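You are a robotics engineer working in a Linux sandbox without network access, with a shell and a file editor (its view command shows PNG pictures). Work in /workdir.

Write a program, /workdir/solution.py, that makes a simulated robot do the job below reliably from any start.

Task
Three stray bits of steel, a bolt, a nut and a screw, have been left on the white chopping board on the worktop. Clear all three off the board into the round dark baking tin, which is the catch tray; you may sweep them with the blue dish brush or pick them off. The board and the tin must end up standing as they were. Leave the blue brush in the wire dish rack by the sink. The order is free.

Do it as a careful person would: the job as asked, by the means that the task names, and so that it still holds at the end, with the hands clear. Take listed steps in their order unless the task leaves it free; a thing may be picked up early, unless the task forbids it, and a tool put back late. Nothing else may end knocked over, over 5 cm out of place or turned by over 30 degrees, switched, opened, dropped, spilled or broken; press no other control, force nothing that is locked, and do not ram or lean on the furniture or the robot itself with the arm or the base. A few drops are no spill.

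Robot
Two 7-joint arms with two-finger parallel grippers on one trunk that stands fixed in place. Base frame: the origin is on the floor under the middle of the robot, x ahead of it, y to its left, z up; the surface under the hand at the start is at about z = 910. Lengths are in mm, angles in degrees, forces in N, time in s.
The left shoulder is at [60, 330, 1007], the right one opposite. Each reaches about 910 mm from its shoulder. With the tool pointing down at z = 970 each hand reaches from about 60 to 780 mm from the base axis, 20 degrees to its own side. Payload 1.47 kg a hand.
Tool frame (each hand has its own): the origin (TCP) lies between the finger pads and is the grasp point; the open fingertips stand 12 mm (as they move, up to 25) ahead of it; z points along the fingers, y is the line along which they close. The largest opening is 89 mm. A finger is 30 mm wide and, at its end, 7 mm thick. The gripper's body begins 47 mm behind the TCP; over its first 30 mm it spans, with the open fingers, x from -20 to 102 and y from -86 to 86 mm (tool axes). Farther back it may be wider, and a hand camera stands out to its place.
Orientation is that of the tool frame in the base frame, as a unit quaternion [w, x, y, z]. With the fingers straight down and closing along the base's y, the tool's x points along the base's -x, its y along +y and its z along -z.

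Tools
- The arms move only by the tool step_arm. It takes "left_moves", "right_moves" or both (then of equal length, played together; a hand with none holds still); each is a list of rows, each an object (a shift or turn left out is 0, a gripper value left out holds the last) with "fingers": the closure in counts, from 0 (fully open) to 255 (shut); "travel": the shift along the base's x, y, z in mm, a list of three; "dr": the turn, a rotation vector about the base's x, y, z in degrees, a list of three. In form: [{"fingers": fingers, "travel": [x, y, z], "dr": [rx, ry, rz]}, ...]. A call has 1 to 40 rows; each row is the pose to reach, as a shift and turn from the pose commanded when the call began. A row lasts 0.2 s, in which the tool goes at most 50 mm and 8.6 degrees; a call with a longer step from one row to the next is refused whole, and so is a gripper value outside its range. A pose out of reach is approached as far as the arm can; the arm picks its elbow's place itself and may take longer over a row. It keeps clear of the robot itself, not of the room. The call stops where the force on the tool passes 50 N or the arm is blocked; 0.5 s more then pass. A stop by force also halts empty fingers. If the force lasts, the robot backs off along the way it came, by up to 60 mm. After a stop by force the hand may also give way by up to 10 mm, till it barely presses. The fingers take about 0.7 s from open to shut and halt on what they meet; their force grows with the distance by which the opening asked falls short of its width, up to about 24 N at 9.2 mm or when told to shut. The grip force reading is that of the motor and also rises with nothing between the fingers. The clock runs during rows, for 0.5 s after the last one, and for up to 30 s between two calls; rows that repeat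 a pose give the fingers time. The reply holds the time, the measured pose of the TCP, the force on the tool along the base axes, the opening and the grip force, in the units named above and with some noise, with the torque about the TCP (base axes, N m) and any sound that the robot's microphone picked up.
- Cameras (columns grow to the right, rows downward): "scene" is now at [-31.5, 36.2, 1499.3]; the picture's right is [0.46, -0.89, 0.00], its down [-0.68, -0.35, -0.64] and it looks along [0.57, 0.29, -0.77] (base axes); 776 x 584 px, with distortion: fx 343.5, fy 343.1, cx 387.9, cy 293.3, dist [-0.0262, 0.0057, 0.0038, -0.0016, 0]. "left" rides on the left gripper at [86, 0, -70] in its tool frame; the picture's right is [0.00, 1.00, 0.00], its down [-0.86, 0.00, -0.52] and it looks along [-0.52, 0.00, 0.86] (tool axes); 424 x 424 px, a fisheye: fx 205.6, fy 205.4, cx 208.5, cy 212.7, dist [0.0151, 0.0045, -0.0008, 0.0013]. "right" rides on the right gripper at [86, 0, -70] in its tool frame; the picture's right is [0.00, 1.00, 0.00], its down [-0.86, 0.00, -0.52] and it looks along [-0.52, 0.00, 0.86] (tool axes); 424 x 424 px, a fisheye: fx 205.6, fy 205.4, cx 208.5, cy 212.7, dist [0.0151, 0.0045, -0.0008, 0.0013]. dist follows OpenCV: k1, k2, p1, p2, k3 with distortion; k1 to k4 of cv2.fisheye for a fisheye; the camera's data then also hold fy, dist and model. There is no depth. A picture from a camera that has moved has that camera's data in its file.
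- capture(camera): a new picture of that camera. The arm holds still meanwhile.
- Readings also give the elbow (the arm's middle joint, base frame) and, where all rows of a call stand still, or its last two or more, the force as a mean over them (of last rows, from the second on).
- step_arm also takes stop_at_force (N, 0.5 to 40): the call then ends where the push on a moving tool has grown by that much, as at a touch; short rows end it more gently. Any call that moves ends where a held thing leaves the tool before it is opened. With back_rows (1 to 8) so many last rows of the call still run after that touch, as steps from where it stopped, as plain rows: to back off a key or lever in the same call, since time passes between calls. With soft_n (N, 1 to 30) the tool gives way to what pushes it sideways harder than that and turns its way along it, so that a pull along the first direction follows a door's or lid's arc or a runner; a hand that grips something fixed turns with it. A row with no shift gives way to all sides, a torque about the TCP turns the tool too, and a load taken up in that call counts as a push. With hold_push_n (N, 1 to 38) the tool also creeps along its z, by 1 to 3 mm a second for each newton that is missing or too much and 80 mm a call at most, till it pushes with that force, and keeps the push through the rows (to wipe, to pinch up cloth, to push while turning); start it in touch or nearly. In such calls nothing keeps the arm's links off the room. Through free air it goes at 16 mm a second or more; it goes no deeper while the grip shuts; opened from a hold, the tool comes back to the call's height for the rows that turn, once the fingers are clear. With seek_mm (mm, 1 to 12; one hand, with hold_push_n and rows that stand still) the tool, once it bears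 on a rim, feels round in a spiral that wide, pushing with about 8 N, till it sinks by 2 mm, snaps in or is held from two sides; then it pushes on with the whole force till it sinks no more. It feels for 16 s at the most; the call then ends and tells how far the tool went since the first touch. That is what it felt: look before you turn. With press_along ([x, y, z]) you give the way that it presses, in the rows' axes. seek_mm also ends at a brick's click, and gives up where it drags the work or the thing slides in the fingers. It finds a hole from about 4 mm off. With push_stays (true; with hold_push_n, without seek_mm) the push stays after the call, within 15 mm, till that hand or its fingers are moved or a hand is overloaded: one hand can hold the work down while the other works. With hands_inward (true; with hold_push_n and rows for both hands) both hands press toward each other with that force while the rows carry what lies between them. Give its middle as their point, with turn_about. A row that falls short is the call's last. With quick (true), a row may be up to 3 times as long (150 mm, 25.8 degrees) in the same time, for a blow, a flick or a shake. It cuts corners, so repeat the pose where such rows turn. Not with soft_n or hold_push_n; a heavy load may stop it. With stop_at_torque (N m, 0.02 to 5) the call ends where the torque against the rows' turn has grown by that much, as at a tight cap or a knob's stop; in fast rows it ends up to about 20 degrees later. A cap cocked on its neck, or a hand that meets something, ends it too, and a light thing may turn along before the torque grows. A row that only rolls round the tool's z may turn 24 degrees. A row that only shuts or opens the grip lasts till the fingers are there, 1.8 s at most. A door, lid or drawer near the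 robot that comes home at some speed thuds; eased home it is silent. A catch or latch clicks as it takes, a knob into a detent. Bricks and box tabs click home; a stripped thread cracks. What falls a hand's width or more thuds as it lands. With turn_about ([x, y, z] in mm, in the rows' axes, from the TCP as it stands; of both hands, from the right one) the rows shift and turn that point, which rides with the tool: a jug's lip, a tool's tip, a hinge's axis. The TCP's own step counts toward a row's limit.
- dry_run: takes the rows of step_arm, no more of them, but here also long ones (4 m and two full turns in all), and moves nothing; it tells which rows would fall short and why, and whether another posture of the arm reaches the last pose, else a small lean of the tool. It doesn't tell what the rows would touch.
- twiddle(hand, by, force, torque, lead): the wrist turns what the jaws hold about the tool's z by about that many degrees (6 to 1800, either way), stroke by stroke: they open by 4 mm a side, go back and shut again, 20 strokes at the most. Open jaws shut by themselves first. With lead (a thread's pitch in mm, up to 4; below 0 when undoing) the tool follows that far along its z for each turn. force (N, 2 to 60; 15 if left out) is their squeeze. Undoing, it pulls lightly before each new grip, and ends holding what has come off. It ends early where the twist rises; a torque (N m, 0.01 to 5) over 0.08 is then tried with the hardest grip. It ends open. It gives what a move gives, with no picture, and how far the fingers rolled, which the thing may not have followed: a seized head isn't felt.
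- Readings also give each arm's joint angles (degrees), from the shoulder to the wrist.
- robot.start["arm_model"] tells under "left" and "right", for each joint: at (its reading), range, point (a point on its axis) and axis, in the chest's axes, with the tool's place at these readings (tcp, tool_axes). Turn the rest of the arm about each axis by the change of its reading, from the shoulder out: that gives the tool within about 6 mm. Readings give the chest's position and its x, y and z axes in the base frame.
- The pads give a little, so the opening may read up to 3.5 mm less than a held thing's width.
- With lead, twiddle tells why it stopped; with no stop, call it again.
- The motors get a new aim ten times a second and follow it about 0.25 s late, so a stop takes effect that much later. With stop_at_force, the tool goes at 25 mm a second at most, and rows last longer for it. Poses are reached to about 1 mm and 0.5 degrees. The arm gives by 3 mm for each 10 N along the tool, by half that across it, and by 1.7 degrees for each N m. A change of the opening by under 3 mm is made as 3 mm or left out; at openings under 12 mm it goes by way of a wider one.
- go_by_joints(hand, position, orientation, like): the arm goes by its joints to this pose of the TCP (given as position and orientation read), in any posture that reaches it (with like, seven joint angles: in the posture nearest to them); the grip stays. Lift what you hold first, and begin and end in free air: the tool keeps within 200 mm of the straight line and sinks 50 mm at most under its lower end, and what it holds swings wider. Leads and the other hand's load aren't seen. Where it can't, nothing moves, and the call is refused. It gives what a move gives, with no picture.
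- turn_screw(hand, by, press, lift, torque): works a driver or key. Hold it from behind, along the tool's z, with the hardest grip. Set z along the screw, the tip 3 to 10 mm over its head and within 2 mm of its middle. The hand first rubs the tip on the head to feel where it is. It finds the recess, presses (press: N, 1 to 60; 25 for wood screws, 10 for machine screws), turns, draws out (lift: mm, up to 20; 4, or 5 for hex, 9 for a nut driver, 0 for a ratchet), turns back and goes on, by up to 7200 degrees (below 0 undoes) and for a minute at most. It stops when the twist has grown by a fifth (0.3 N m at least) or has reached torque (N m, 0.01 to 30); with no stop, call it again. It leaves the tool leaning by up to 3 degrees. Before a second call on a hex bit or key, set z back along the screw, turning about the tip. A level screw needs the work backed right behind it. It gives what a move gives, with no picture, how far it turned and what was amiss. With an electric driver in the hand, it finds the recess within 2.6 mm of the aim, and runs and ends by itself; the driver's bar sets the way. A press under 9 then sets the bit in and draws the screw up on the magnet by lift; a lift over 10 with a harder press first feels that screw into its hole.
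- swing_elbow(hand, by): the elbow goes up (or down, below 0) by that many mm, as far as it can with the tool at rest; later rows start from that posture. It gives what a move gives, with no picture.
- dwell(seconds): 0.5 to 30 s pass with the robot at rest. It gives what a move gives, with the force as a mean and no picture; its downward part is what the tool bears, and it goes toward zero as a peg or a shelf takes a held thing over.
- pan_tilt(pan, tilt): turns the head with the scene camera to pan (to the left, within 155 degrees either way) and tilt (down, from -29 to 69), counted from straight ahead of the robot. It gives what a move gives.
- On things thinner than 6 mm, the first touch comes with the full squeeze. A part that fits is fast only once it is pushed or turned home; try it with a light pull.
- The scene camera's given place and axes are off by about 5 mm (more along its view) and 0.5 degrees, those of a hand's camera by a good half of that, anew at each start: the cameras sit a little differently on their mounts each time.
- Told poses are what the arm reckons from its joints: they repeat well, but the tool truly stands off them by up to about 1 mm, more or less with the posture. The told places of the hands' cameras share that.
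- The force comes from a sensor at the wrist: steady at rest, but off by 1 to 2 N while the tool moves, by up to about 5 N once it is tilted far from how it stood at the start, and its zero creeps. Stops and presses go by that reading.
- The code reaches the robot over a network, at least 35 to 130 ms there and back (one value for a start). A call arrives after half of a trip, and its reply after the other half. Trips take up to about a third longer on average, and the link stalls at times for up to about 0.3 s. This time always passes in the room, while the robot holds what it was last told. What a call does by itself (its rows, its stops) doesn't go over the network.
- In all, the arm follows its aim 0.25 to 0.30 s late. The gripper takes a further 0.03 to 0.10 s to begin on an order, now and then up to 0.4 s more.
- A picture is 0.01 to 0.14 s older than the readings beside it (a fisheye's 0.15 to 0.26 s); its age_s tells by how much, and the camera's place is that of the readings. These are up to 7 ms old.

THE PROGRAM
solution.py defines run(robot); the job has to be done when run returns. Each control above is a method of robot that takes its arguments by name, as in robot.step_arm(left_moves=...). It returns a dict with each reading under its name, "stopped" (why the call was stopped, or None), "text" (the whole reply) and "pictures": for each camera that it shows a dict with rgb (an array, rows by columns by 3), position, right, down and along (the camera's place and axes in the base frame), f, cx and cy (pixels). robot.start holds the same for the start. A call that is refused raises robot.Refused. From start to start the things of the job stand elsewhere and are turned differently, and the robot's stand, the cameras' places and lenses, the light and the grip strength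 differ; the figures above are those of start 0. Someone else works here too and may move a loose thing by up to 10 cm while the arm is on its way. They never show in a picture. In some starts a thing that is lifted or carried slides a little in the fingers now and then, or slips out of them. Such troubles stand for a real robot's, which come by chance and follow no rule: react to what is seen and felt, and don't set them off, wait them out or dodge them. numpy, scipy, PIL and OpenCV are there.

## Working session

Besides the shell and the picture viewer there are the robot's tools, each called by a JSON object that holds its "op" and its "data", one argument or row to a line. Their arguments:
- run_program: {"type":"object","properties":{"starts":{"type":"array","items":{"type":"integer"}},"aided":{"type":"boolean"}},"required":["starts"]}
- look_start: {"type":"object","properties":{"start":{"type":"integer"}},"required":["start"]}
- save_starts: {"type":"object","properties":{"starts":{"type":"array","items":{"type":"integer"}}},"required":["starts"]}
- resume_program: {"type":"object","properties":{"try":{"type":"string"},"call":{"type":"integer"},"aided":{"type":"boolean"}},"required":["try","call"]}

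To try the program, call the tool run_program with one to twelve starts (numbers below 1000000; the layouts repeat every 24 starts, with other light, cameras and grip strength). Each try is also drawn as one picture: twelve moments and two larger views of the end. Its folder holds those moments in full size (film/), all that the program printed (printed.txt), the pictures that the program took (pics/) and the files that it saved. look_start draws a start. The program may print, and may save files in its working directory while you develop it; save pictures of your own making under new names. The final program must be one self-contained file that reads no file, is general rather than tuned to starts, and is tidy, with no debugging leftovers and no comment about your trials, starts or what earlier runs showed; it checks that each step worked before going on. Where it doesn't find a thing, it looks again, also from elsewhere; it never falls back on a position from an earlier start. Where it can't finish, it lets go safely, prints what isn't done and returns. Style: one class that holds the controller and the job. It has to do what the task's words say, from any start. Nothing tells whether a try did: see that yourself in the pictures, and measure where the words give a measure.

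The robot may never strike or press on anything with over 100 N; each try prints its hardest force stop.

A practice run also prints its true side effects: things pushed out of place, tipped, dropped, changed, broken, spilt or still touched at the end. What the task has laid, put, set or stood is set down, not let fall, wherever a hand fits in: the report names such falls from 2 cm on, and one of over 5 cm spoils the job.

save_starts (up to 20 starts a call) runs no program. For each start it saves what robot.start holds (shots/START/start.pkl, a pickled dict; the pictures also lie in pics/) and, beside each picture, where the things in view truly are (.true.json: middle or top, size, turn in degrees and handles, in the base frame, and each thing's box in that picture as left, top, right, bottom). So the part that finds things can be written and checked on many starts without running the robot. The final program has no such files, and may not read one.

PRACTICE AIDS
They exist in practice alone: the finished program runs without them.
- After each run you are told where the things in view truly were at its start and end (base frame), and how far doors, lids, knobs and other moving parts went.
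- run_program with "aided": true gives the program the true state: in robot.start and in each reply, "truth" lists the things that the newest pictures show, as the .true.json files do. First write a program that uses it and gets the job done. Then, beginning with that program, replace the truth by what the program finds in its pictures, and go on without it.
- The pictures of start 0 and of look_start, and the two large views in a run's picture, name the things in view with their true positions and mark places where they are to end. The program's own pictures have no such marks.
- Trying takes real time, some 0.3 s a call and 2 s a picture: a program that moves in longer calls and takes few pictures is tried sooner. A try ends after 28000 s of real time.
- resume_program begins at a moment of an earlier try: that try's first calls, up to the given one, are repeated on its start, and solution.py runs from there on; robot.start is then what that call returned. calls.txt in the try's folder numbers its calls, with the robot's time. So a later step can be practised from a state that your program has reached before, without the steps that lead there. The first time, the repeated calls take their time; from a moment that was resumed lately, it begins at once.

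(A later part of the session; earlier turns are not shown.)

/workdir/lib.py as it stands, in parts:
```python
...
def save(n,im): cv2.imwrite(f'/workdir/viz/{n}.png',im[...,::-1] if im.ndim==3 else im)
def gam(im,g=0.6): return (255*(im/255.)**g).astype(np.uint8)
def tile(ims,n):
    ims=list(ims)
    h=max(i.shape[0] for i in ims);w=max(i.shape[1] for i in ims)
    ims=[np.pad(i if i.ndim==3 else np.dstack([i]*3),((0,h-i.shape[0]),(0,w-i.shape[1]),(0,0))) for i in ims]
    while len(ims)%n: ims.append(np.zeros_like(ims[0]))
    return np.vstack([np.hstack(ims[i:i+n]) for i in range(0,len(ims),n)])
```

{"op": "run_program", "data": {
  "starts": [2,3,5,8],
  "aided": true
}}

```text
start 2: the program ran to its end; ended at 133 s after 115 calls; force stops 0; side effects: none; picture: runs/005_start2/film.png
truly, at the start (base frame, mm): bolt middle [527.0, 270.0, 926.0], turned -90.0 degrees; sandwich tin middle [666.0, -39.0, 933.0], turned 168.0 degrees; steel nut middle [447.0, 270.0, 924.0], turned -90.0 degrees; steel screw middle [487.0, 200.0, 925.0], turned -90.0 degrees; dish brush middle [487.0, 420.0, 930.0], turned 0.0 degrees; dish rack top [590.0, 680.0, 941.0], turned 0.0 degrees; chopping board middle [487.0, 240.0, 915.0], turned 0.0 degrees; dishwasher start button middle [404.0, 45.0, 794.0], slid to -0.0 (shut 0.0, open 3.0)
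truly, at the end (base frame, mm): bolt middle [656.0, 4.0, 919.0], turned -121.0 degrees; sandwich tin middle [666.0, -39.0, 933.0], turned 168.0 degrees; steel nut middle [645.0, -28.0, 917.0], turned -122.0 degrees; dish brush middle [592.0, 690.0, 961.0], turned 0.0 degrees; dish rack top [590.0, 680.0, 941.0], turned 0.0 degrees; dish rack middle [581.0, 744.0, 973.0], turned 0.0 degrees; tap lever middle [405.0, 900.0, 992.0], turned to -0.0 degrees (shut 0.0, open 60.0); tap spout middle [289.0, 905.0, 1185.0], turned to 0.0 degrees (shut 0.0, open 100.0); gas hob front left knob middle [460.0, -490.0, 929.0], turned to 0.0 degrees (shut 0.0, open 160.0); gas hob back left knob middle [460.0, -556.0, 929.0], turned to 0.0 degrees (shut 0.0, open 160.0); front left burner cap middle [565.0, -320.0, 940.0], turned -90.0 degrees; front left pan support middle [565.0, -320.0, 938.0], turned -90.0 degrees; kitchen roll middle [737.0, 436.0, 1043.0], turned -90.0 degrees; gas hob back right knob middle [460.0, -622.0, 929.0], turned to 0.0 degrees (shut 0.0, open 160.0)
truly, parts that move: dishwasher start button slides from 0 (shut) to 3 (open) mm: -0 at the start, -0 to -0 on the way, -0 at the end; gas hob front left knob turns from 0 (shut) to 160 (open) degrees: 0 at the start, 0 to 0 on the way, 0 at the end; gas hob back left knob turns from 0 (shut) to 160 (open) degrees: 0 at the start, 0 to 0 on the way, 0 at the end; gas hob back right knob turns from 0 (shut) to 160 (open) degrees: 0 at the start, 0 to 0 on the way, 0 at the end; tap spout turns from 0 (shut) to 100 (open) degrees: 0 at the start, 0 to 0 on the way, 0 at the end; tap lever turns from 0 (shut) to 60 (open) degrees: -0 at the start, -0 to -0 on the way, -0 at the end; dishwasher programme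 button slides from 0 (shut) to 3 (open) mm: -0 at the start, -0 to -0 on the way, -0 at the end; oven function knob turns from 0 (shut) to 180 (open) degrees: 0 at the start, 0 to 0 on the way, 0 at the end
e tool changed by as much as was asked; the commanded pose now li 
113.3 l want [466.  422.  936.5] at [466.0, 422.0, 936.5] yaw -179 [0. 0.] F [-0.4, -0.6, 0.1] w 50.8 0.1 J [-15  -8   2 131   1  57 -12] Ez 1303.9  
114.6 l want None at [466.1, 422.1, 936.7] yaw -179 [0. 0.] F [-0.4, -0.7, 0.1] w 20.3 27.7 J [-15  -8   2 131   1  57 -12] Ez 1303.9  
115.4 l want [466. 422. 975.] at [465.3, 421.5, 974.2] yaw -179 [0. 0.] F [-0.1, -0.4, -1.1] w 20.3 27.8 J [-15 -10   2 127   0  64 -12] Ez 1305.0  
  MOVED dish brush [466.0, 422.0, 929.0] [466.0, 421.0, 967.0] 1.0 1
116.3 l want [ 466.  422. 1000.] at [466.2, 422.4, 1000.6] yaw -179 [0. 0.] F [-0.3, -0.4, -0.6] w 20.3 27.8 J [-15 -12   2 124   1  68 -13] Ez 1305.0  
  MOVED dish brush [466.0, 421.0, 967.0] [466.0, 422.0, 993.0] 1.0 1
117.5 l want [ 510.  422. 1085.] at [510.5, 421.6, 1084.4] yaw -180 [0. 0.] F [-0.4, -0.5, -0.7] w 20.3 28.2 J [-14  -4   3 102   0  82 -11] Ez 1303.1  
  MOVED dish brush [466.0, 422.0, 993.0] [510.0, 422.0, 1077.0] 0.0 1
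119.8 l want [ 590.  690. 1085.] at [588.3, 689.1, 1084.1] yaw -180 [0. 0.] F [-0.1, -0.1, -1.0] w 20.3 27.3 J [-33  47  -6  29   5 104 -35] Ez 1170.0  
  MOVED dish brush [510.0, 422.0, 1077.0] [588.0, 689.0, 1076.0] 0.0 1
121.9 l want [590. 690. 985.] at [591.1, 691.5, 986.9] yaw -180 [0. 0.] F [-0.2, -0.2, -0.7] w 20.3 28.1 J [-33  36  -2  63   1  81 -35] Ez 1211.8  
  MOVED dish brush [588.0, 689.0, 1076.0] [591.0, 691.0, 979.0] 0.0 1
125.0 l want [590. 690. 950.] at [591.2, 690.9, 968.0] yaw -180 [0. 0.] F [-0.6, -0.5, 0.3] w 20.3 27.9 J [-33  36  -2  66   2  78 -35] Ez 1212.0 stopped in row 13 (left hand): the force on the tool changed by as much as was asked; the commanded pose now l 
126.0 l want None at [591.2, 690.8, 968.0] yaw -180 [0. 0.] F [-0.4, -0.6, -0.1] w 36.7 0.1 J [-33  36  -2  66   2  78 -35] Ez 1212.0  
127.5 l want [ 590.  690. 1090.] at [590.1, 690.5, 1082.4] yaw -180 [0. 0.] F [-0.3, -0.4, -0.3] w 36.7 0.0 J [-34  50  -2  24   2 106 -35] Ez 1156.0  ['left hand out of reach, approached as far as the arm can: row 4 (row 4: the arm is stretched; short by 9.0 mm and 0.0 degrees)']
  MOVED dish brush [591.0, 691.0, 979.0] [592.0, 690.0, 961.0] 0.0 1
130.6 l want [ 440  620 1160] at [439.4, 619.3, 1158.6] yaw -90 [0. 0.] F [-0.2, -0.4, -0.4] w 88.4 0.1 J [-24   3 -14  82   1  95  52] Ez 1297.1  
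132.7 l want [ 470  720 1150] at [470.4, 720.2, 1150.1] yaw -90 [0. 0.] F [-0.3, -0.5, -0.3] w 88.4 0.0 J [-33  26 -17  52   8 103  43] Ez 1248.1

start 3: the program ran to its end; ended at 103 s after 87 calls; force stops 0; side effects: none; picture: runs/005_start3/film.png
truly, at the start (base frame, mm): bolt middle [657.0, 270.0, 926.0], turned -90.0 degrees; sandwich tin middle [534.0, -29.0, 933.0], turned 156.0 degrees; steel nut middle [577.0, 270.0, 924.0], turned -90.0 degrees; dish brush middle [656.0, 442.0, 930.0], turned 0.0 degrees; dish rack top [590.0, 680.0, 941.0], turned 0.0 degrees; dish rack middle [581.0, 744.0, 973.0], turned 0.0 degrees; dishwasher start button middle [404.0, 45.0, 794.0], slid to -0.0 (shut 0.0, open 3.0); tap spout middle [289.0, 905.0, 1185.0], turned to 0.0 degrees (shut 0.0, open 100.0); dishwasher programme button middle [404.0, 101.0, 794.0], slid to -0.0 (shut 0.0, open 3.0); chopping board middle [617.0, 240.0, 915.0], turned 0.0 degrees
truly, at the end (base frame, mm): bolt middle [538.0, 9.0, 919.0], turned -127.0 degrees; sandwich tin middle [534.0, -29.0, 933.0], turned 156.0 degrees; steel nut middle [514.0, -15.0, 917.0], turned -127.0 degrees; steel screw middle [498.0, -44.0, 918.0], turned -127.0 degrees; dish brush middle [591.0, 692.0, 961.0], turned 0.0 degrees; dish rack top [590.0, 680.0, 941.0], turned 0.0 degrees; dish rack middle [581.0, 744.0, 973.0], turned 0.0 degrees; tap lever middle [405.0, 900.0, 992.0], turned to -0.0 degrees (shut 0.0, open 60.0); gas hob front left knob middle [460.0, -490.0, 929.0], turned to 0.0 degrees (shut 0.0, open 160.0); gas hob back left knob middle [460.0, -556.0, 929.0], turned to 0.0 degrees (shut 0.0, open 160.0); front left burner cap middle [565.0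, -320.0, 940.0], turned -90.0 degrees; front left pan support middle [565.0, -320.0, 938.0], turned -90.0 degrees; gas hob back right knob middle [460.0, -622.0, 929.0], turned to 0.0 degrees (shut 0.0, open 160.0); oven function knob middle [395.0, -280.0, 792.0], turned to 0.0 degrees (shut 0.0, open 180.0); oven temperature knob middle [395.0, -455.0, 792.0], turned to 0.0 degrees (shut 0.0, open 260.0)
truly, parts that move: dishwasher start button slides from 0 (shut) to 3 (open) mm: -0 at the start, -0 to -0 on the way, -0 at the end; tap spout turns from 0 (shut) to 100 (open) degrees: 0 at the start, 0 to 0 on the way, 0 at the end; dishwasher programme button slides from 0 (shut) to 3 (open) mm: -0 at the start, -0 to -0 on the way, -0 at the end; gas hob front left knob turns from 0 (shut) to 160 (open) degrees: 0 at the start, 0 to 0 on the way, 0 at the end; gas hob back left knob turns from 0 (shut) to 160 (open) degrees: 0 at the start, 0 to 0 on the way, 0 at the end; gas hob back right knob turns from 0 (shut) to 160 (open) degrees: 0 at the start, 0 to 0 on the way, 0 at the end; oven function knob turns from 0 (shut) to 180 (open) degrees: 0 at the start, 0 to 0 on the way, 0 at the end; oven temperature knob turns from 0 (shut) to 260 (open) degrees: 0 at the start, 0 to 0 on the way, 0 at the end
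: the force on the tool changed by as much as was asked; the commanded pose now li 
83.3 l want [655.6 442.  937.1] at [655.0, 441.7, 936.9] yaw -180 [0. 0.] F [-0.1, 0.0, 0.4] w 50.7 0.2 J [-11  28   0  84   0  68 -10] Ez 1242.1  
84.5 l want None at [655.2, 441.8, 937.0] yaw -180 [0. 0.] F [-0.1, 0.0, 0.5] w 20.4 27.3 J [-11  28   0  84   0  68 -10] Ez 1242.1  
85.4 l want [656. 442. 975.] at [656.9, 442.2, 975.6] yaw -180 [0. 0.] F [-0.1, -0.4, 0.4] w 20.4 28.0 J [-11  27   0  79   0  74 -11] Ez 1244.0  
  MOVED dish brush [656.0, 442.0, 930.0] [657.0, 443.0, 967.0] 0.0 1
87.0 l want [ 510.  442. 1000.] at [509.1, 442.1, 999.9] yaw -180 [0. 0.] F [-0.6, -0.2, -0.5] w 20.4 28.2 J [-12  -2  -2 114   0  68 -14] Ez 1302.1  
  MOVED dish brush [657.0, 443.0, 967.0] [510.0, 443.0, 992.0] 0.0 1
88.2 l want [ 510.  442. 1085.] at [509.7, 442.0, 1084.8] yaw -180 [0. 0.] F [-0.4, 0.0, -0.4] w 20.4 28.6 J [-12  -3  -2 101   0  82 -14] Ez 1301.9  
  MOVED dish brush [510.0, 443.0, 992.0] [510.0, 443.0, 1078.0] 0.0 1
91.5 l want [ 590.  690. 1085.] at [589.3, 689.0, 1084.2] yaw -180 [0. 0.] F [-0.1, -0.5, -0.5] w 20.4 28.0 J [-29  50 -22  24  18 107 -38] Ez 1157.1  
  MOVED dish brush [510.0, 443.0, 1078.0] [590.0, 690.0, 1077.0] 0.0 1
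92.9 l want [590. 690. 985.] at [591.9, 690.5, 985.0] yaw -180 [0. 0.] F [-0.4, -0.3, -0.5] w 20.4 28.2 J [-18  40 -28  62  18  83 -42] Ez 1204.1  
  MOVED dish brush [590.0, 690.0, 1077.0] [592.0, 691.0, 977.0] 0.0 1
95.9 l want [590. 690. 950.] at [590.4, 691.2, 968.1] yaw -180 [0. 0.] F [-0.6, -0.6, 0.1] w 20.4 27.6 J [-17  39 -28  66  18  79 -43] Ez 1207.2 stopped in row 12 (left hand): the force on the tool changed by as much as was asked; the commanded pose now l 
96.8 l want None at [590.3, 691.2, 968.1] yaw -180 [0. 0.] F [-0.6, -0.6, -0.1] w 37.4 0.1 J [-17  39 -28  66  18  79 -43] Ez 1207.2  
98.2 l want [ 590.  690. 1090.] at [589.4, 688.9, 1081.2] yaw -180 [0. 0.] F [0.0, -0.8, 0.2] w 37.4 0.1 J [-30  50 -18  24  14 107 -38] Ez 1157.9  ['left hand out of reach, approached as far as the arm can: row 4 (row 4: the arm is stretched; short by 10.0 mm and 0.0 degrees)']
  MOVED dish brush [592.0, 691.0, 977.0] [591.0, 692.0, 961.0] 0.0 1
101.4 l want [ 440  620 1160] at [440.1, 619.6, 1159.3] yaw -90 [0. 0.] F [-0.3, -0.5, 0.1] w 88.8 0.1 J [ -4   3 -35  82   2  95  51] Ez 1297.1  
103.4 l want [ 470  720 1150] at [469.2, 719.8, 1150.5] yaw -90 [0. 0.] F [-0.2, -0.1, -0.2] w 88.8 0.1 J [-22  28 -37  52  17 104  38] Ez 1245.1

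start 5: the program ran to its end; ended at 105 s after 89 calls; force stops 0; side effects: none; picture: runs/005_start5/film.png
truly, at the start (base frame, mm): bolt middle [478.0, 270.0, 926.0], turned -90.0 degrees; sandwich tin middle [518.0, -1.0, 933.0], turned -170.0 degrees; steel nut middle [398.0, 270.0, 924.0], turned -90.0 degrees; steel screw middle [438.0, 200.0, 925.0], turned -90.0 degrees; dish brush middle [438.0, 420.0, 930.0], turned 0.0 degrees; dish rack top [540.0, 680.0, 941.0], turned 0.0 degrees; chopping board middle [438.0, 240.0, 915.0], turned 0.0 degrees; dishwasher start button middle [354.0, 45.0, 794.0], slid to -0.0 (shut 0.0, open 3.0); dishwasher programme button middle [354.0, 101.0, 794.0], slid to -0.0 (shut 0.0, open 3.0); dishwasher power button middle [354.0, 356.0, 794.0], slid to -0.0 (shut 0.0, open 3.0)
truly, at the end (base frame, mm): bolt middle [518.0, 41.0, 919.0], turned -126.0 degrees; sandwich tin middle [518.0, -1.0, 933.0], turned -170.0 degrees; steel nut middle [498.0, 13.0, 917.0], turned -126.0 degrees; steel screw middle [483.0, -17.0, 918.0], turned -126.0 degrees; dish brush middle [540.0, 691.0, 961.0], turned 0.0 degrees; dish rack top [540.0, 680.0, 941.0], turned 0.0 degrees; dish rack middle [531.0, 744.0, 973.0], turned 0.0 degrees; tap lever middle [355.0, 900.0, 992.0], turned to -0.0 degrees (shut 0.0, open 60.0); gas hob front left knob middle [410.0, -490.0, 929.0], turned to 0.0 degrees (shut 0.0, open 160.0); tap spout middle [239.0, 905.0, 1185.0], turned to 0.0 degrees (shut 0.0, open 100.0); front left burner cap middle [515.0, -320.0, 940.0], turned -90.0 degrees; front left pan support middle [515.0, -320.0, 938.0], turned -90.0 degrees; gas hob back left knob middle [410.0,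 -556.0, 929.0], turned to 0.0 degrees (shut 0.0, open 160.0); oven function knob middle [345.0, -280.0, 792.0], turned to 0.0 degrees (shut 0.0, open 180.0); oven temperature knob middle [345.0, -455.0, 792.0], turned to 0.0 degrees (shut 0.0, open 260.0); kitchen roll middle [688.0, 436.0, 1043.0], turned -90.0 degrees
truly, parts that move: dishwasher start button slides from 0 (shut) to 3 (open) mm: -0 at the start, -0 to -0 on the way, -0 at the end; dishwasher programme button slides from 0 (shut) to 3 (open) mm: -0 at the start, -0 to -0 on the way, -0 at the end; dishwasher power button slides from 0 (shut) to 3 (open) mm: -0 at the start, -0 to -0 on the way, -0 at the end; gas hob front left knob turns from 0 (shut) to 160 (open) degrees: 0 at the start, 0 to 0 on the way, 0 at the end; gas hob back left knob turns from 0 (shut) to 160 (open) degrees: 0 at the start, 0 to 0 on the way, 0 at the end; oven function knob turns from 0 (shut) to 180 (open) degrees: 0 at the start, 0 to 0 on the way, 0 at the end; gas hob back right knob turns from 0 (shut) to 160 (open) degrees: 0 at the start, 0 to 0 on the way, 0 at the end; oven temperature knob turns from 0 (shut) to 260 (open) degrees: 0 at the start, 0 to 0 on the way, 0 at the end
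 at [438.1, 419.6, 932.7] yaw -180 [0. 0.] F [0.1, 0.1, 0.4] w 50.7 0.1 J [  0 -14 -13 137  -3  57 -10] Ez 1303.9 stopped in row 9 (left hand): the force on the tool changed by as much as was asked; the commanded pose now li 
87.3 l want [438.1 419.6 936.7] at [437.9, 419.6, 936.8] yaw -180 [0. 0.] F [0.2, 0.0, 0.0] w 50.7 0.1 J [  0 -14 -13 136  -3  57 -11] Ez 1303.9  
88.5 l want None at [437.9, 419.6, 936.6] yaw -180 [0. 0.] F [0.0, 0.1, -0.1] w 20.3 27.5 J [  0 -14 -13 136  -3  57 -11] Ez 1303.9  
89.2 l want [438. 420. 975.] at [437.5, 420.1, 975.3] yaw -180 [0. 0.] F [0.1, 0.2, -0.2] w 20.3 28.2 J [  0 -16 -12 132  -4  64 -11] Ez 1303.1  
  MOVED dish brush [438.0, 420.0, 930.0] [438.0, 421.0, 968.0] 0.0 0
90.1 l want [ 438.  420. 1000.] at [438.3, 420.5, 999.8] yaw -180 [0. 0.] F [0.1, -0.3, -0.4] w 20.3 28.1 J [  0 -17 -12 128  -4  68 -10] Ez 1302.1  
  MOVED dish brush [438.0, 421.0, 968.0] [438.0, 421.0, 993.0] 0.0 0
91.3 l want [ 460.  420. 1085.] at [460.3, 418.9, 1084.7] yaw -180 [0. 0.] F [0.2, 0.1, -0.7] w 20.3 28.3 J [  0 -13 -11 111  -3  82 -10] Ez 1304.1  
  MOVED dish brush [438.0, 421.0, 993.0] [460.0, 420.0, 1077.0] 0.0 0
93.7 l want [ 540.  690. 1085.] at [539.5, 691.0, 1085.1] yaw -180 [0. 0.] F [0.1, 0.1, -0.8] w 20.3 27.8 J [-22  30 -24  59  12  93 -43] Ez 1237.1  
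  MOVED dish brush [460.0, 420.0, 1077.0] [539.0, 692.0, 1078.0] 0.0 1
94.9 l want [540. 690. 985.] at [540.5, 689.2, 985.4] yaw -180 [0. 0.] F [0.1, 0.2, -0.3] w 20.3 28.1 J [-19  27 -24  80  11  75 -43] Ez 1247.0  
  MOVED dish brush [539.0, 692.0, 1078.0] [541.0, 690.0, 978.0] 0.0 0
97.9 l want [540. 690. 950.] at [540.3, 690.2, 967.5] yaw -180 [0. 0.] F [-0.4, -0.1, 0.8] w 20.3 27.8 J [-19  27 -24  82  12  72 -44] Ez 1245.2 stopped in row 12 (left hand): the force on the tool changed by as much as was asked; the commanded pose now l 
98.9 l want None at [540.5, 690.2, 967.6] yaw -180 [0. 0.] F [0.1, -0.1, 0.4] w 36.7 0.0 J [-19  28 -24  82  11  73 -44] Ez 1243.0  
100.3 l want [ 540.  690. 1090.] at [539.8, 689.0, 1089.7] yaw -180 [0. 0.] F [0.0, -0.1, -0.4] w 36.7 0.1 J [-23  30 -23  58  12  94 -42] Ez 1238.0  
  MOVED dish brush [541.0, 690.0, 978.0] [540.0, 691.0, 961.0] 0.0 1
103.3 l want [ 440  620 1160] at [439.7, 621.1, 1159.8] yaw -90 [0. 0.] F [0.3, 0.0, 0.1] w 88.5 0.0 J [ -7   4 -33  81   2  96  51] Ez 1296.1  
104.7 l want [ 470  720 1150] at [470.0, 720.4, 1149.8] yaw -90 [0. 0.] F [0.0, -0.1, -0.2] w 88.5 0.0 J [-24  28 -35  53  16 103  38] Ez 1246.1

start 8: the program ran to its end; ended at 105 s after 87 calls; force stops 0; side effects: none; picture: runs/005_start8/film.png
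truly, at the start (base frame, mm): bolt middle [445.0, 320.0, 926.0], turned -90.0 degrees; sandwich tin middle [420.0, 41.0, 933.0], turned -166.0 degrees; steel nut middle [365.0, 320.0, 924.0], turned -90.0 degrees; steel screw middle [405.0, 250.0, 925.0], turned -90.0 degrees; dish brush middle [431.0, 478.0, 930.0], turned -23.0 degrees; dish rack top [490.0, 730.0, 941.0], turned 0.0 degrees; chopping board middle [405.0, 290.0, 915.0], turned 0.0 degrees; dishwasher start button middle [304.0, 95.0, 794.0], slid to -0.0 (shut 0.0, open 3.0); dishwasher programme button middle [304.0, 151.0, 794.0], slid to -0.0 (shut 0.0, open 3.0); front left burner cap middle [465.0, -270.0, 940.0], turned -90.0 degrees; front left pan support middle [465.0, -270.0, 938.0], turned -90.0 degrees; kitchen roll middle [655.0, 486.0, 1043.0], turned -90.0 degrees; dishwasher power button middle [304.0, 406.0, 794.0], slid to -0.0 (shut 0.0, open 3.0); oven function knob middle [295.0, -230.0, 792.0], turned to 0.0 degrees (shut 0.0, open 180.0)
truly, at the end (base frame, mm): bolt middle [421.0, 83.0, 919.0], turned -129.0 degrees; sandwich tin middle [420.0, 41.0, 933.0], turned -166.0 degrees; steel nut middle [401.0, 57.0, 917.0], turned -129.0 degrees; steel screw middle [380.0, 31.0, 918.0], turned -129.0 degrees; dish brush middle [492.0, 741.0, 961.0], turned -1.0 degrees; dish rack top [490.0, 730.0, 941.0], turned 0.0 degrees; dish rack middle [481.0, 794.0, 973.0], turned 0.0 degrees; gas hob front left knob middle [360.0, -440.0, 929.0], turned to 0.0 degrees (shut 0.0, open 160.0); gas hob back left knob middle [360.0, -506.0, 929.0], turned to 0.0 degrees (shut 0.0, open 160.0); front left burner cap middle [465.0, -270.0, 940.0], turned -90.0 degrees; front left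 pan support middle [465.0, -270.0, 938.0], turned -90.0 degrees; gas hob back right knob middle [360.0, -572.0, 929.0], turned to 0.0 degrees (shut 0.0, open 160.0); tap lever middle [305.0, 950.0, 992.0], turned to -0.0 degrees (shut 0.0, open 60.0); kitchen roll middle [655.0, 486.0, 1043.0], turned -90.0 degrees; oven temperature knob middle [295.0, -405.0, 792.0], turned to 0.0 degrees (shut 0.0, open 260.0); tap spout middle [189.0, 955.0, 1185.0], turned to 0.0 degrees (shut 0.0, open 100.0)
truly, parts that move: dishwasher start button slides from 0 (shut) to 3 (open) mm: -0 at the start, -0 to -0 on the way, -0 at the end; dishwasher programme button slides from 0 (shut) to 3 (open) mm: -0 at the start, -0 to -0 on the way, -0 at the end; dishwasher power button slides from 0 (shut) to 3 (open) mm: -0 at the start, -0 to -0 on the way, -0 at the end; oven function knob turns from 0 (shut) to 180 (open) degrees: 0 at the start, 0 to 0 on the way, 0 at the end; gas hob front left knob turns from 0 (shut) to 160 (open) degrees: 0 at the start, 0 to 0 on the way, 0 at the end; gas hob back left knob turns from 0 (shut) to 160 (open) degrees: 0 at the start, 0 to 0 on the way, 0 at the end; gas hob back right knob turns from 0 (shut) to 160 (open) degrees: 0 at the start, 0 to 0 on the way, 0 at the end; oven temperature knob turns from 0 (shut) to 260 (open) degrees: 0 at the start, 0 to 0 on the way, 0 at the end
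 932.9] yaw -203 [0. 0.] F [-0.2, -0.5, 0.9] w 50.8 0.0 J [ -3 -12 -18 135  -4  57 -42] Ez 1304.1 stopped in row 8 (left hand): the force on the tool changed by as much as was asked; the commanded pose now li 
85.6 l want [431.  478.2 936.9] at [430.3, 478.8, 937.4] yaw -203 [0. 0.] F [-0.2, -0.1, 0.0] w 50.8 0.1 J [ -4 -12 -17 134  -5  58 -41] Ez 1304.0  
86.8 l want None at [430.2, 479.0, 936.8] yaw -203 [0. 0.] F [-0.4, -0.3, 0.0] w 20.4 27.7 J [ -4 -12 -17 134  -5  57 -41] Ez 1304.1  
87.6 l want [431. 478. 975.] at [431.1, 477.6, 975.0] yaw -203 [0. 0.] F [0.0, 0.0, -0.4] w 20.4 27.7 J [ -3 -14 -17 130  -4  64 -41] Ez 1303.1  
  MOVED dish brush [431.0, 478.0, 930.0] [433.0, 478.0, 968.0] -24.0 1
88.4 l want [ 410.  478. 1000.] at [409.5, 478.0, 999.2] yaw -203 [0. 0.] F [0.0, -0.1, -0.9] w 20.4 27.7 J [ -4 -20 -17 130  -6  68 -41] Ez 1299.9  
  MOVED dish brush [433.0, 478.0, 968.0] [411.0, 478.0, 993.0] -24.0 1
89.9 l want [ 410.  478. 1085.] at [410.9, 477.7, 1086.2] yaw -180 [0. 0.] F [-0.3, -0.2, -0.7] w 20.4 27.6 J [ -7 -19 -13 116  -4  83 -19] Ez 1299.9  
  MOVED dish brush [411.0, 478.0, 993.0] [412.0, 478.0, 1080.0] -1.0 1
92.8 l want [ 490.  740. 1085.] at [490.1, 739.3, 1085.2] yaw -180 [0. 0.] F [-0.3, -0.2, -0.7] w 20.4 27.8 J [-27  28 -27  62  12  92 -50] Ez 1242.8  
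  MOVED dish brush [412.0, 478.0, 1080.0] [491.0, 740.0, 1079.0] -1.0 1
94.2 l want [490. 740. 985.] at [489.6, 739.9, 984.7] yaw -180 [0. 0.] F [0.0, -0.1, -0.8] w 20.4 28.5 J [-24  26 -26  82  11  75 -50] Ez 1250.2  
  MOVED dish brush [491.0, 740.0, 1079.0] [491.0, 740.0, 978.0] -1.0 1
97.2 l want [490. 740. 950.] at [490.2, 741.0, 967.2] yaw -180 [0. 0.] F [0.0, 0.1, 0.4] w 20.4 27.4 J [-24  26 -26  84  12  72 -52] Ez 1248.0 stopped in row 12 (left hand): the force on the tool changed by as much as was asked; the commanded pose now l 
98.9 l want None at [490.1, 741.1, 966.4] yaw -180 [0. 0.] F [0.0, -0.1, 0.2] w 36.0 0.0 J [-24  26 -26  84  12  72 -52] Ez 1248.0  
100.5 l want [ 490.  740. 1090.] at [490.1, 739.2, 1090.3] yaw -180 [0. 0.] F [-0.1, -0.2, 0.3] w 36.0 0.1 J [-28  29 -25  60  12  94 -50] Ez 1241.1  
  MOVED dish brush [491.0, 740.0, 978.0] [492.0, 741.0, 961.0] -1.0 1
103.5 l want [ 440  620 1160] at [439.9, 620.6, 1159.5] yaw -90 [0. 0.] F [0.5, -0.6, -0.7] w 88.8 0.1 J [ -7   4 -32  81   2  96  51] Ez 1296.0  
104.8 l want [ 470  720 1150] at [469.5, 719.9, 1151.6] yaw -90 [0. 0.] F [-0.3, -0.2, 0.9] w 88.8 0.2 J [-24  28 -35  53  16 103  39] Ez 1246.9
```

```bash
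cd /workdir; sed -E 's/yaw [-0-9]+ \[[^]]*\] //; s/J \[.*\] Ez [0-9.]+//; s/want (None|\[[^]]*\]) //' runs/005_start2/printed.txt | cut -c1-170 | sed -n 9,95p | grep -v "w 88"; grep -h -A4 offset runs/005_start{3,5,8}/printed.txt | grep -E "offset|want None" | sed -E 's/.*(w [0-9.]+ [0-9.]+).*/\1/' | paste - - 
```

```text
23.2 l at [486.7, 201.2, 992.4] F [0.0, -0.3, -0.4] w 36.4 0.1   
offset 6
24.9 l at [493.2, 198.5, 954.1] F [0.0, 0.1, -0.1] w 36.4 0.3   
26.9 l at [493.1, 200.2, 944.9] F [-0.3, -0.2, 0.4] w 36.4 0.1  stopped in row 7 (left hand): the force on the tool changed by as much as was asked; the commanded pose no
28.1 l at [493.4, 199.9, 945.5] F [0.0, -0.6, 1.6] w 7.6 27.6   
30.1 l at [492.8, 199.7, 991.1] F [-0.2, -0.2, -0.4] w 7.2 27.8   
32.4 l at [627.5, -54.3, 991.6] F [0.3, -0.2, 0.0] w 7.2 28.1   
  MOVED steel screw [487.0, 200.0, 925.0] [623.0, -54.0, 970.0] -121.0 6
33.4 l at [627.6, -54.4, 950.4] F [0.0, -0.2, -0.2] w 7.2 27.5   
35.6 l at [627.3, -53.7, 940.4] F [-0.1, -0.1, 0.1] w 7.2 28.2  stopped in row 8 (left hand): the force on the tool changed by as much as was asked; the commanded pose no
36.6 l at [627.3, -53.7, 940.3] F [0.1, -0.2, -0.4] w 24.5 0.1   
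37.6 l at [627.3, -54.0, 991.4] F [0.1, -0.5, -0.7] w 24.5 0.1   
  MOVED steel screw [623.0, -54.0, 970.0] [623.0, -53.0, 918.0] -122.0 0
43.5 l at [447.8, 269.0, 991.8] F [-0.3, -0.2, -0.1] w 36.7 0.0   
  MOVED steel nut [447.0, 270.0, 924.0] [506.0, 236.0, 924.0] -89.0 0
45.4 l at [504.7, 236.8, 991.4] F [0.2, -0.2, -0.1] w 36.7 0.0   
offset 0
46.5 l at [505.8, 235.8, 954.2] F [-0.1, 0.0, 0.1] w 36.7 0.0   
48.5 l at [506.5, 236.2, 945.0] F [-0.3, -0.1, 0.6] w 36.7 0.0  stopped in row 7 (left hand): the force on the tool changed by as much as was asked; the commanded pose no
49.7 l at [506.5, 235.9, 945.9] F [0.5, -0.9, 2.4] w 14.8 27.9   
51.7 l at [506.1, 234.9, 990.9] F [-0.2, -0.1, -0.1] w 14.8 27.8   
54.1 l at [645.0, -26.1, 990.2] F [-0.1, -0.3, -0.3] w 14.8 28.0   
  MOVED steel nut [506.0, 236.0, 924.0] [646.0, -28.0, 969.0] -122.0 6
55.1 l at [644.7, -25.5, 951.4] F [0.0, -0.5, 0.0] w 14.8 27.5   
57.6 l at [644.5, -25.3, 939.8] F [-0.2, -0.1, 0.4] w 14.8 27.8  stopped in row 9 (left hand): the force on the tool changed by as much as was asked; the commanded pose n
58.6 l at [644.5, -25.3, 939.7] F [0.0, -0.2, 0.0] w 24.8 0.0   
59.6 l at [644.2, -27.0, 991.9] F [0.0, -0.1, -0.3] w 24.8 0.1   
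  MOVED steel nut [646.0, -28.0, 969.0] [645.0, -27.0, 917.0] -122.0 0
65.2 l at [527.5, 270.1, 993.0] F [-0.2, -0.2, -0.1] w 36.4 0.1   
offset 6
66.0 l at [533.3, 270.0, 953.3] F [0.2, -0.1, 0.0] w 36.4 0.1   
68.0 l at [532.6, 269.5, 945.0] F [-0.5, -0.3, 1.4] w 36.4 0.0  stopped in row 7 (left hand): the force on the tool changed by as much as was asked; the commanded pose no
69.2 l at [532.8, 269.4, 945.7] F [0.0, -1.2, 1.7] w 9.5 27.3   
71.2 l at [533.5, 270.8, 990.2] F [-0.2, -0.3, -0.1] w 9.5 28.2   
73.4 l at [662.0, 1.9, 993.2] F [0.0, 0.0, 0.2] w 9.5 27.3   
  MOVED bolt [527.0, 270.0, 926.0] [656.0, 4.0, 973.0] -121.0 6
74.5 l at [661.5, 2.5, 948.9] F [-0.1, -0.2, 0.0] w 9.5 27.4   
76.6 l at [661.5, 2.7, 939.7] F [-0.3, -0.2, 0.6] w 9.5 27.7  stopped in row 8 (left hand): the force on the tool changed by as much as was asked; the commanded pose now 
77.6 l at [661.6, 2.6, 940.0] F [-0.3, -0.2, 0.4] w 24.5 0.0   
78.6 l at [662.3, 1.8, 991.0] F [0.1, -0.3, -0.3] w 24.5 0.1   
  MOVED bolt [656.0, 4.0, 973.0] [656.0, 4.0, 919.0] -121.0 0
83.3 l at [487.6, 419.7, 1002.3] F [-0.3, -0.6, 0.5] w 50.8 0.1   
86.4 l at [486.5, 419.4, 944.3] F [-0.4, -0.2, 0.3] w 50.8 0.1   
88.8 l at [487.1, 420.3, 932.2] F [-0.5, -0.5, 0.5] w 50.8 0.5  stopped in row 9 (left hand): the force on the tool changed by as much as was asked; the commanded pose no
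89.6 l at [487.7, 420.2, 936.6] F [-0.4, -0.5, 0.1] w 50.8 0.0   
90.8 l at [487.6, 420.2, 936.4] F [-0.3, -0.5, 0.1] w 20.0 28.1   
91.6 l at [486.1, 420.1, 974.8] F [-0.3, -0.2, -0.2] w 18.7 1.5   
  MOVED dish brush [487.0, 420.0, 930.0] [477.0, 423.0, 932.0] 0.0 4
92.2 l at [486.5, 419.9, 981.2] F [-0.3, -0.3, 0.1] w 0.0 20.9  stopped in row 1 (left hand): the held thing left the tool; the commanded pose is now the measured one 
  MOVED dish brush [477.0, 423.0, 932.0] [475.0, 424.0, 929.0] 0.0 4
95.2 l at [474.5, 423.8, 1002.1] F [-0.2, -0.1, 0.1] w 50.8 0.0   
98.3 l at [475.4, 424.2, 944.7] F [-0.4, -0.2, 0.2] w 50.8 0.0   
100.6 l at [475.0, 424.0, 932.4] F [-0.1, 0.0, 0.6] w 50.8 0.0  stopped in row 8 (left hand): the force on the tool changed by as much as was asked; the commanded pose no
101.4 l at [475.1, 424.4, 936.0] F [-0.5, -0.1, -0.1] w 50.8 0.2   
102.6 l at [474.9, 424.8, 935.9] F [-0.2, -0.1, 0.0] w 20.3 28.0   
103.4 l at [475.0, 423.2, 975.3] F [0.0, -0.4, 0.1] w 20.3 0.0   
  MOVED dish brush [475.0, 424.0, 929.0] [469.0, 423.0, 939.0] 2.0 7
104.0 l at [475.5, 423.4, 981.8] F [0.0, -0.1, 0.1] w 0.0 22.5  stopped in row 1 (left hand): the held thing left the tool; the commanded pose is now the measured one 
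  MOVED dish brush [469.0, 423.0, 939.0] [466.0, 422.0, 929.0] 1.0 1
107.0 l at [466.3, 422.0, 1001.9] F [-0.2, -0.2, 0.1] w 50.8 0.1   
110.1 l at [466.1, 422.4, 944.4] F [-0.2, -0.3, 0.1] w 50.8 0.0   
112.5 l at [466.0, 422.0, 932.5] F [-0.6, -0.2, 0.6] w 50.8 0.3  stopped in row 9 (left hand): the force on the tool changed by as much as was asked; the commanded pose n
113.3 l at [466.0, 422.0, 936.5] F [-0.4, -0.6, 0.1] w 50.8 0.1   
114.6 l at [466.1, 422.1, 936.7] F [-0.4, -0.7, 0.1] w 20.3 27.7   
115.4 l at [465.3, 421.5, 974.2] F [-0.1, -0.4, -1.1] w 20.3 27.8   
  MOVED dish brush [466.0, 422.0, 929.0] [466.0, 421.0, 967.0] 1.0 1
116.3 l at [466.2, 422.4, 1000.6] F [-0.3, -0.4, -0.6] w 20.3 27.8   
  MOVED dish brush [466.0, 421.0, 967.0] [466.0, 422.0, 993.0] 1.0 1
117.5 l at [510.5, 421.6, 1084.4] F [-0.4, -0.5, -0.7] w 20.3 28.2   
  MOVED dish brush [466.0, 422.0, 993.0] [510.0, 422.0, 1077.0] 0.0 1
119.8 l at [588.3, 689.1, 1084.1] F [-0.1, -0.1, -1.0] w 20.3 27.3   
  MOVED dish brush [510.0, 422.0, 1077.0] [588.0, 689.0, 1076.0] 0.0 1
121.9 l at [591.1, 691.5, 986.9] F [-0.2, -0.2, -0.7] w 20.3 28.1   
  MOVED dish brush [588.0, 689.0, 1076.0] [591.0, 691.0, 979.0] 0.0 1
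125.0 l at [591.2, 690.9, 968.0] F [-0.6, -0.5, 0.3] w 20.3 27.9  stopped in row 13 (left hand): the force on the tool changed by as much as was asked; the commanded pose
126.0 l at [591.2, 690.8, 968.0] F [-0.4, -0.6, -0.1] w 36.7 0.1   
127.5 l at [590.1, 690.5, 1082.4] F [-0.3, -0.4, -0.3] w 36.7 0.0   ['left hand out of reach, approached as far as the arm can: row 4 (row 4: the arm is stretched; short 
  MOVED dish brush [591.0, 691.0, 979.0] [592.0, 690.0, 961.0] 0.0 1
offset -6	w 7.0 27.9
offset 0	w 14.8 27.8
offset -6	w 9.6 28.0
offset -6	w 7.4 27.4
offset 0	w 14.8 27.9
offset 0	w 9.8 28.1
offset 0	w 7.5 28.4
offset 0	w 14.8 27.7
offset 0	w 9.6 28.4
```

```bash
cd /workdir; cat >> lib.py <<'E'
def shots(run):
    """pictures of a run with tag and truth"""
    sh=pickle.load(open(f'{run}/shots.pkl','rb'))
    fs=sorted(f for f in glob.glob(f'{run}/pics/*.png') if not os.path.basename(f).startswith('000'))
    assert len(fs)==len(sh),(len(fs),len(sh))
    for f,s in zip(fs,sh):
        s['pic']['rgb']=cv2.imread(f)[...,::-1].copy(); s['file']=f; s['pic']['width']=s['width']
    return sh
E
ls runs/005_start2; python3 -c "
from lib import *
ims=[]
for r in [2,3,5,8]:
    sh=shots(f'runs/005_start{r}')
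    ims+=[gam(s['pic']['rgb'],.8) for s in sh[:6] if s is not sh[3]]
save('t',tile(ims,5))
"
```

```text
calls.txt
film
film.png
pics
printed.txt
shots.pkl
solution.py
```

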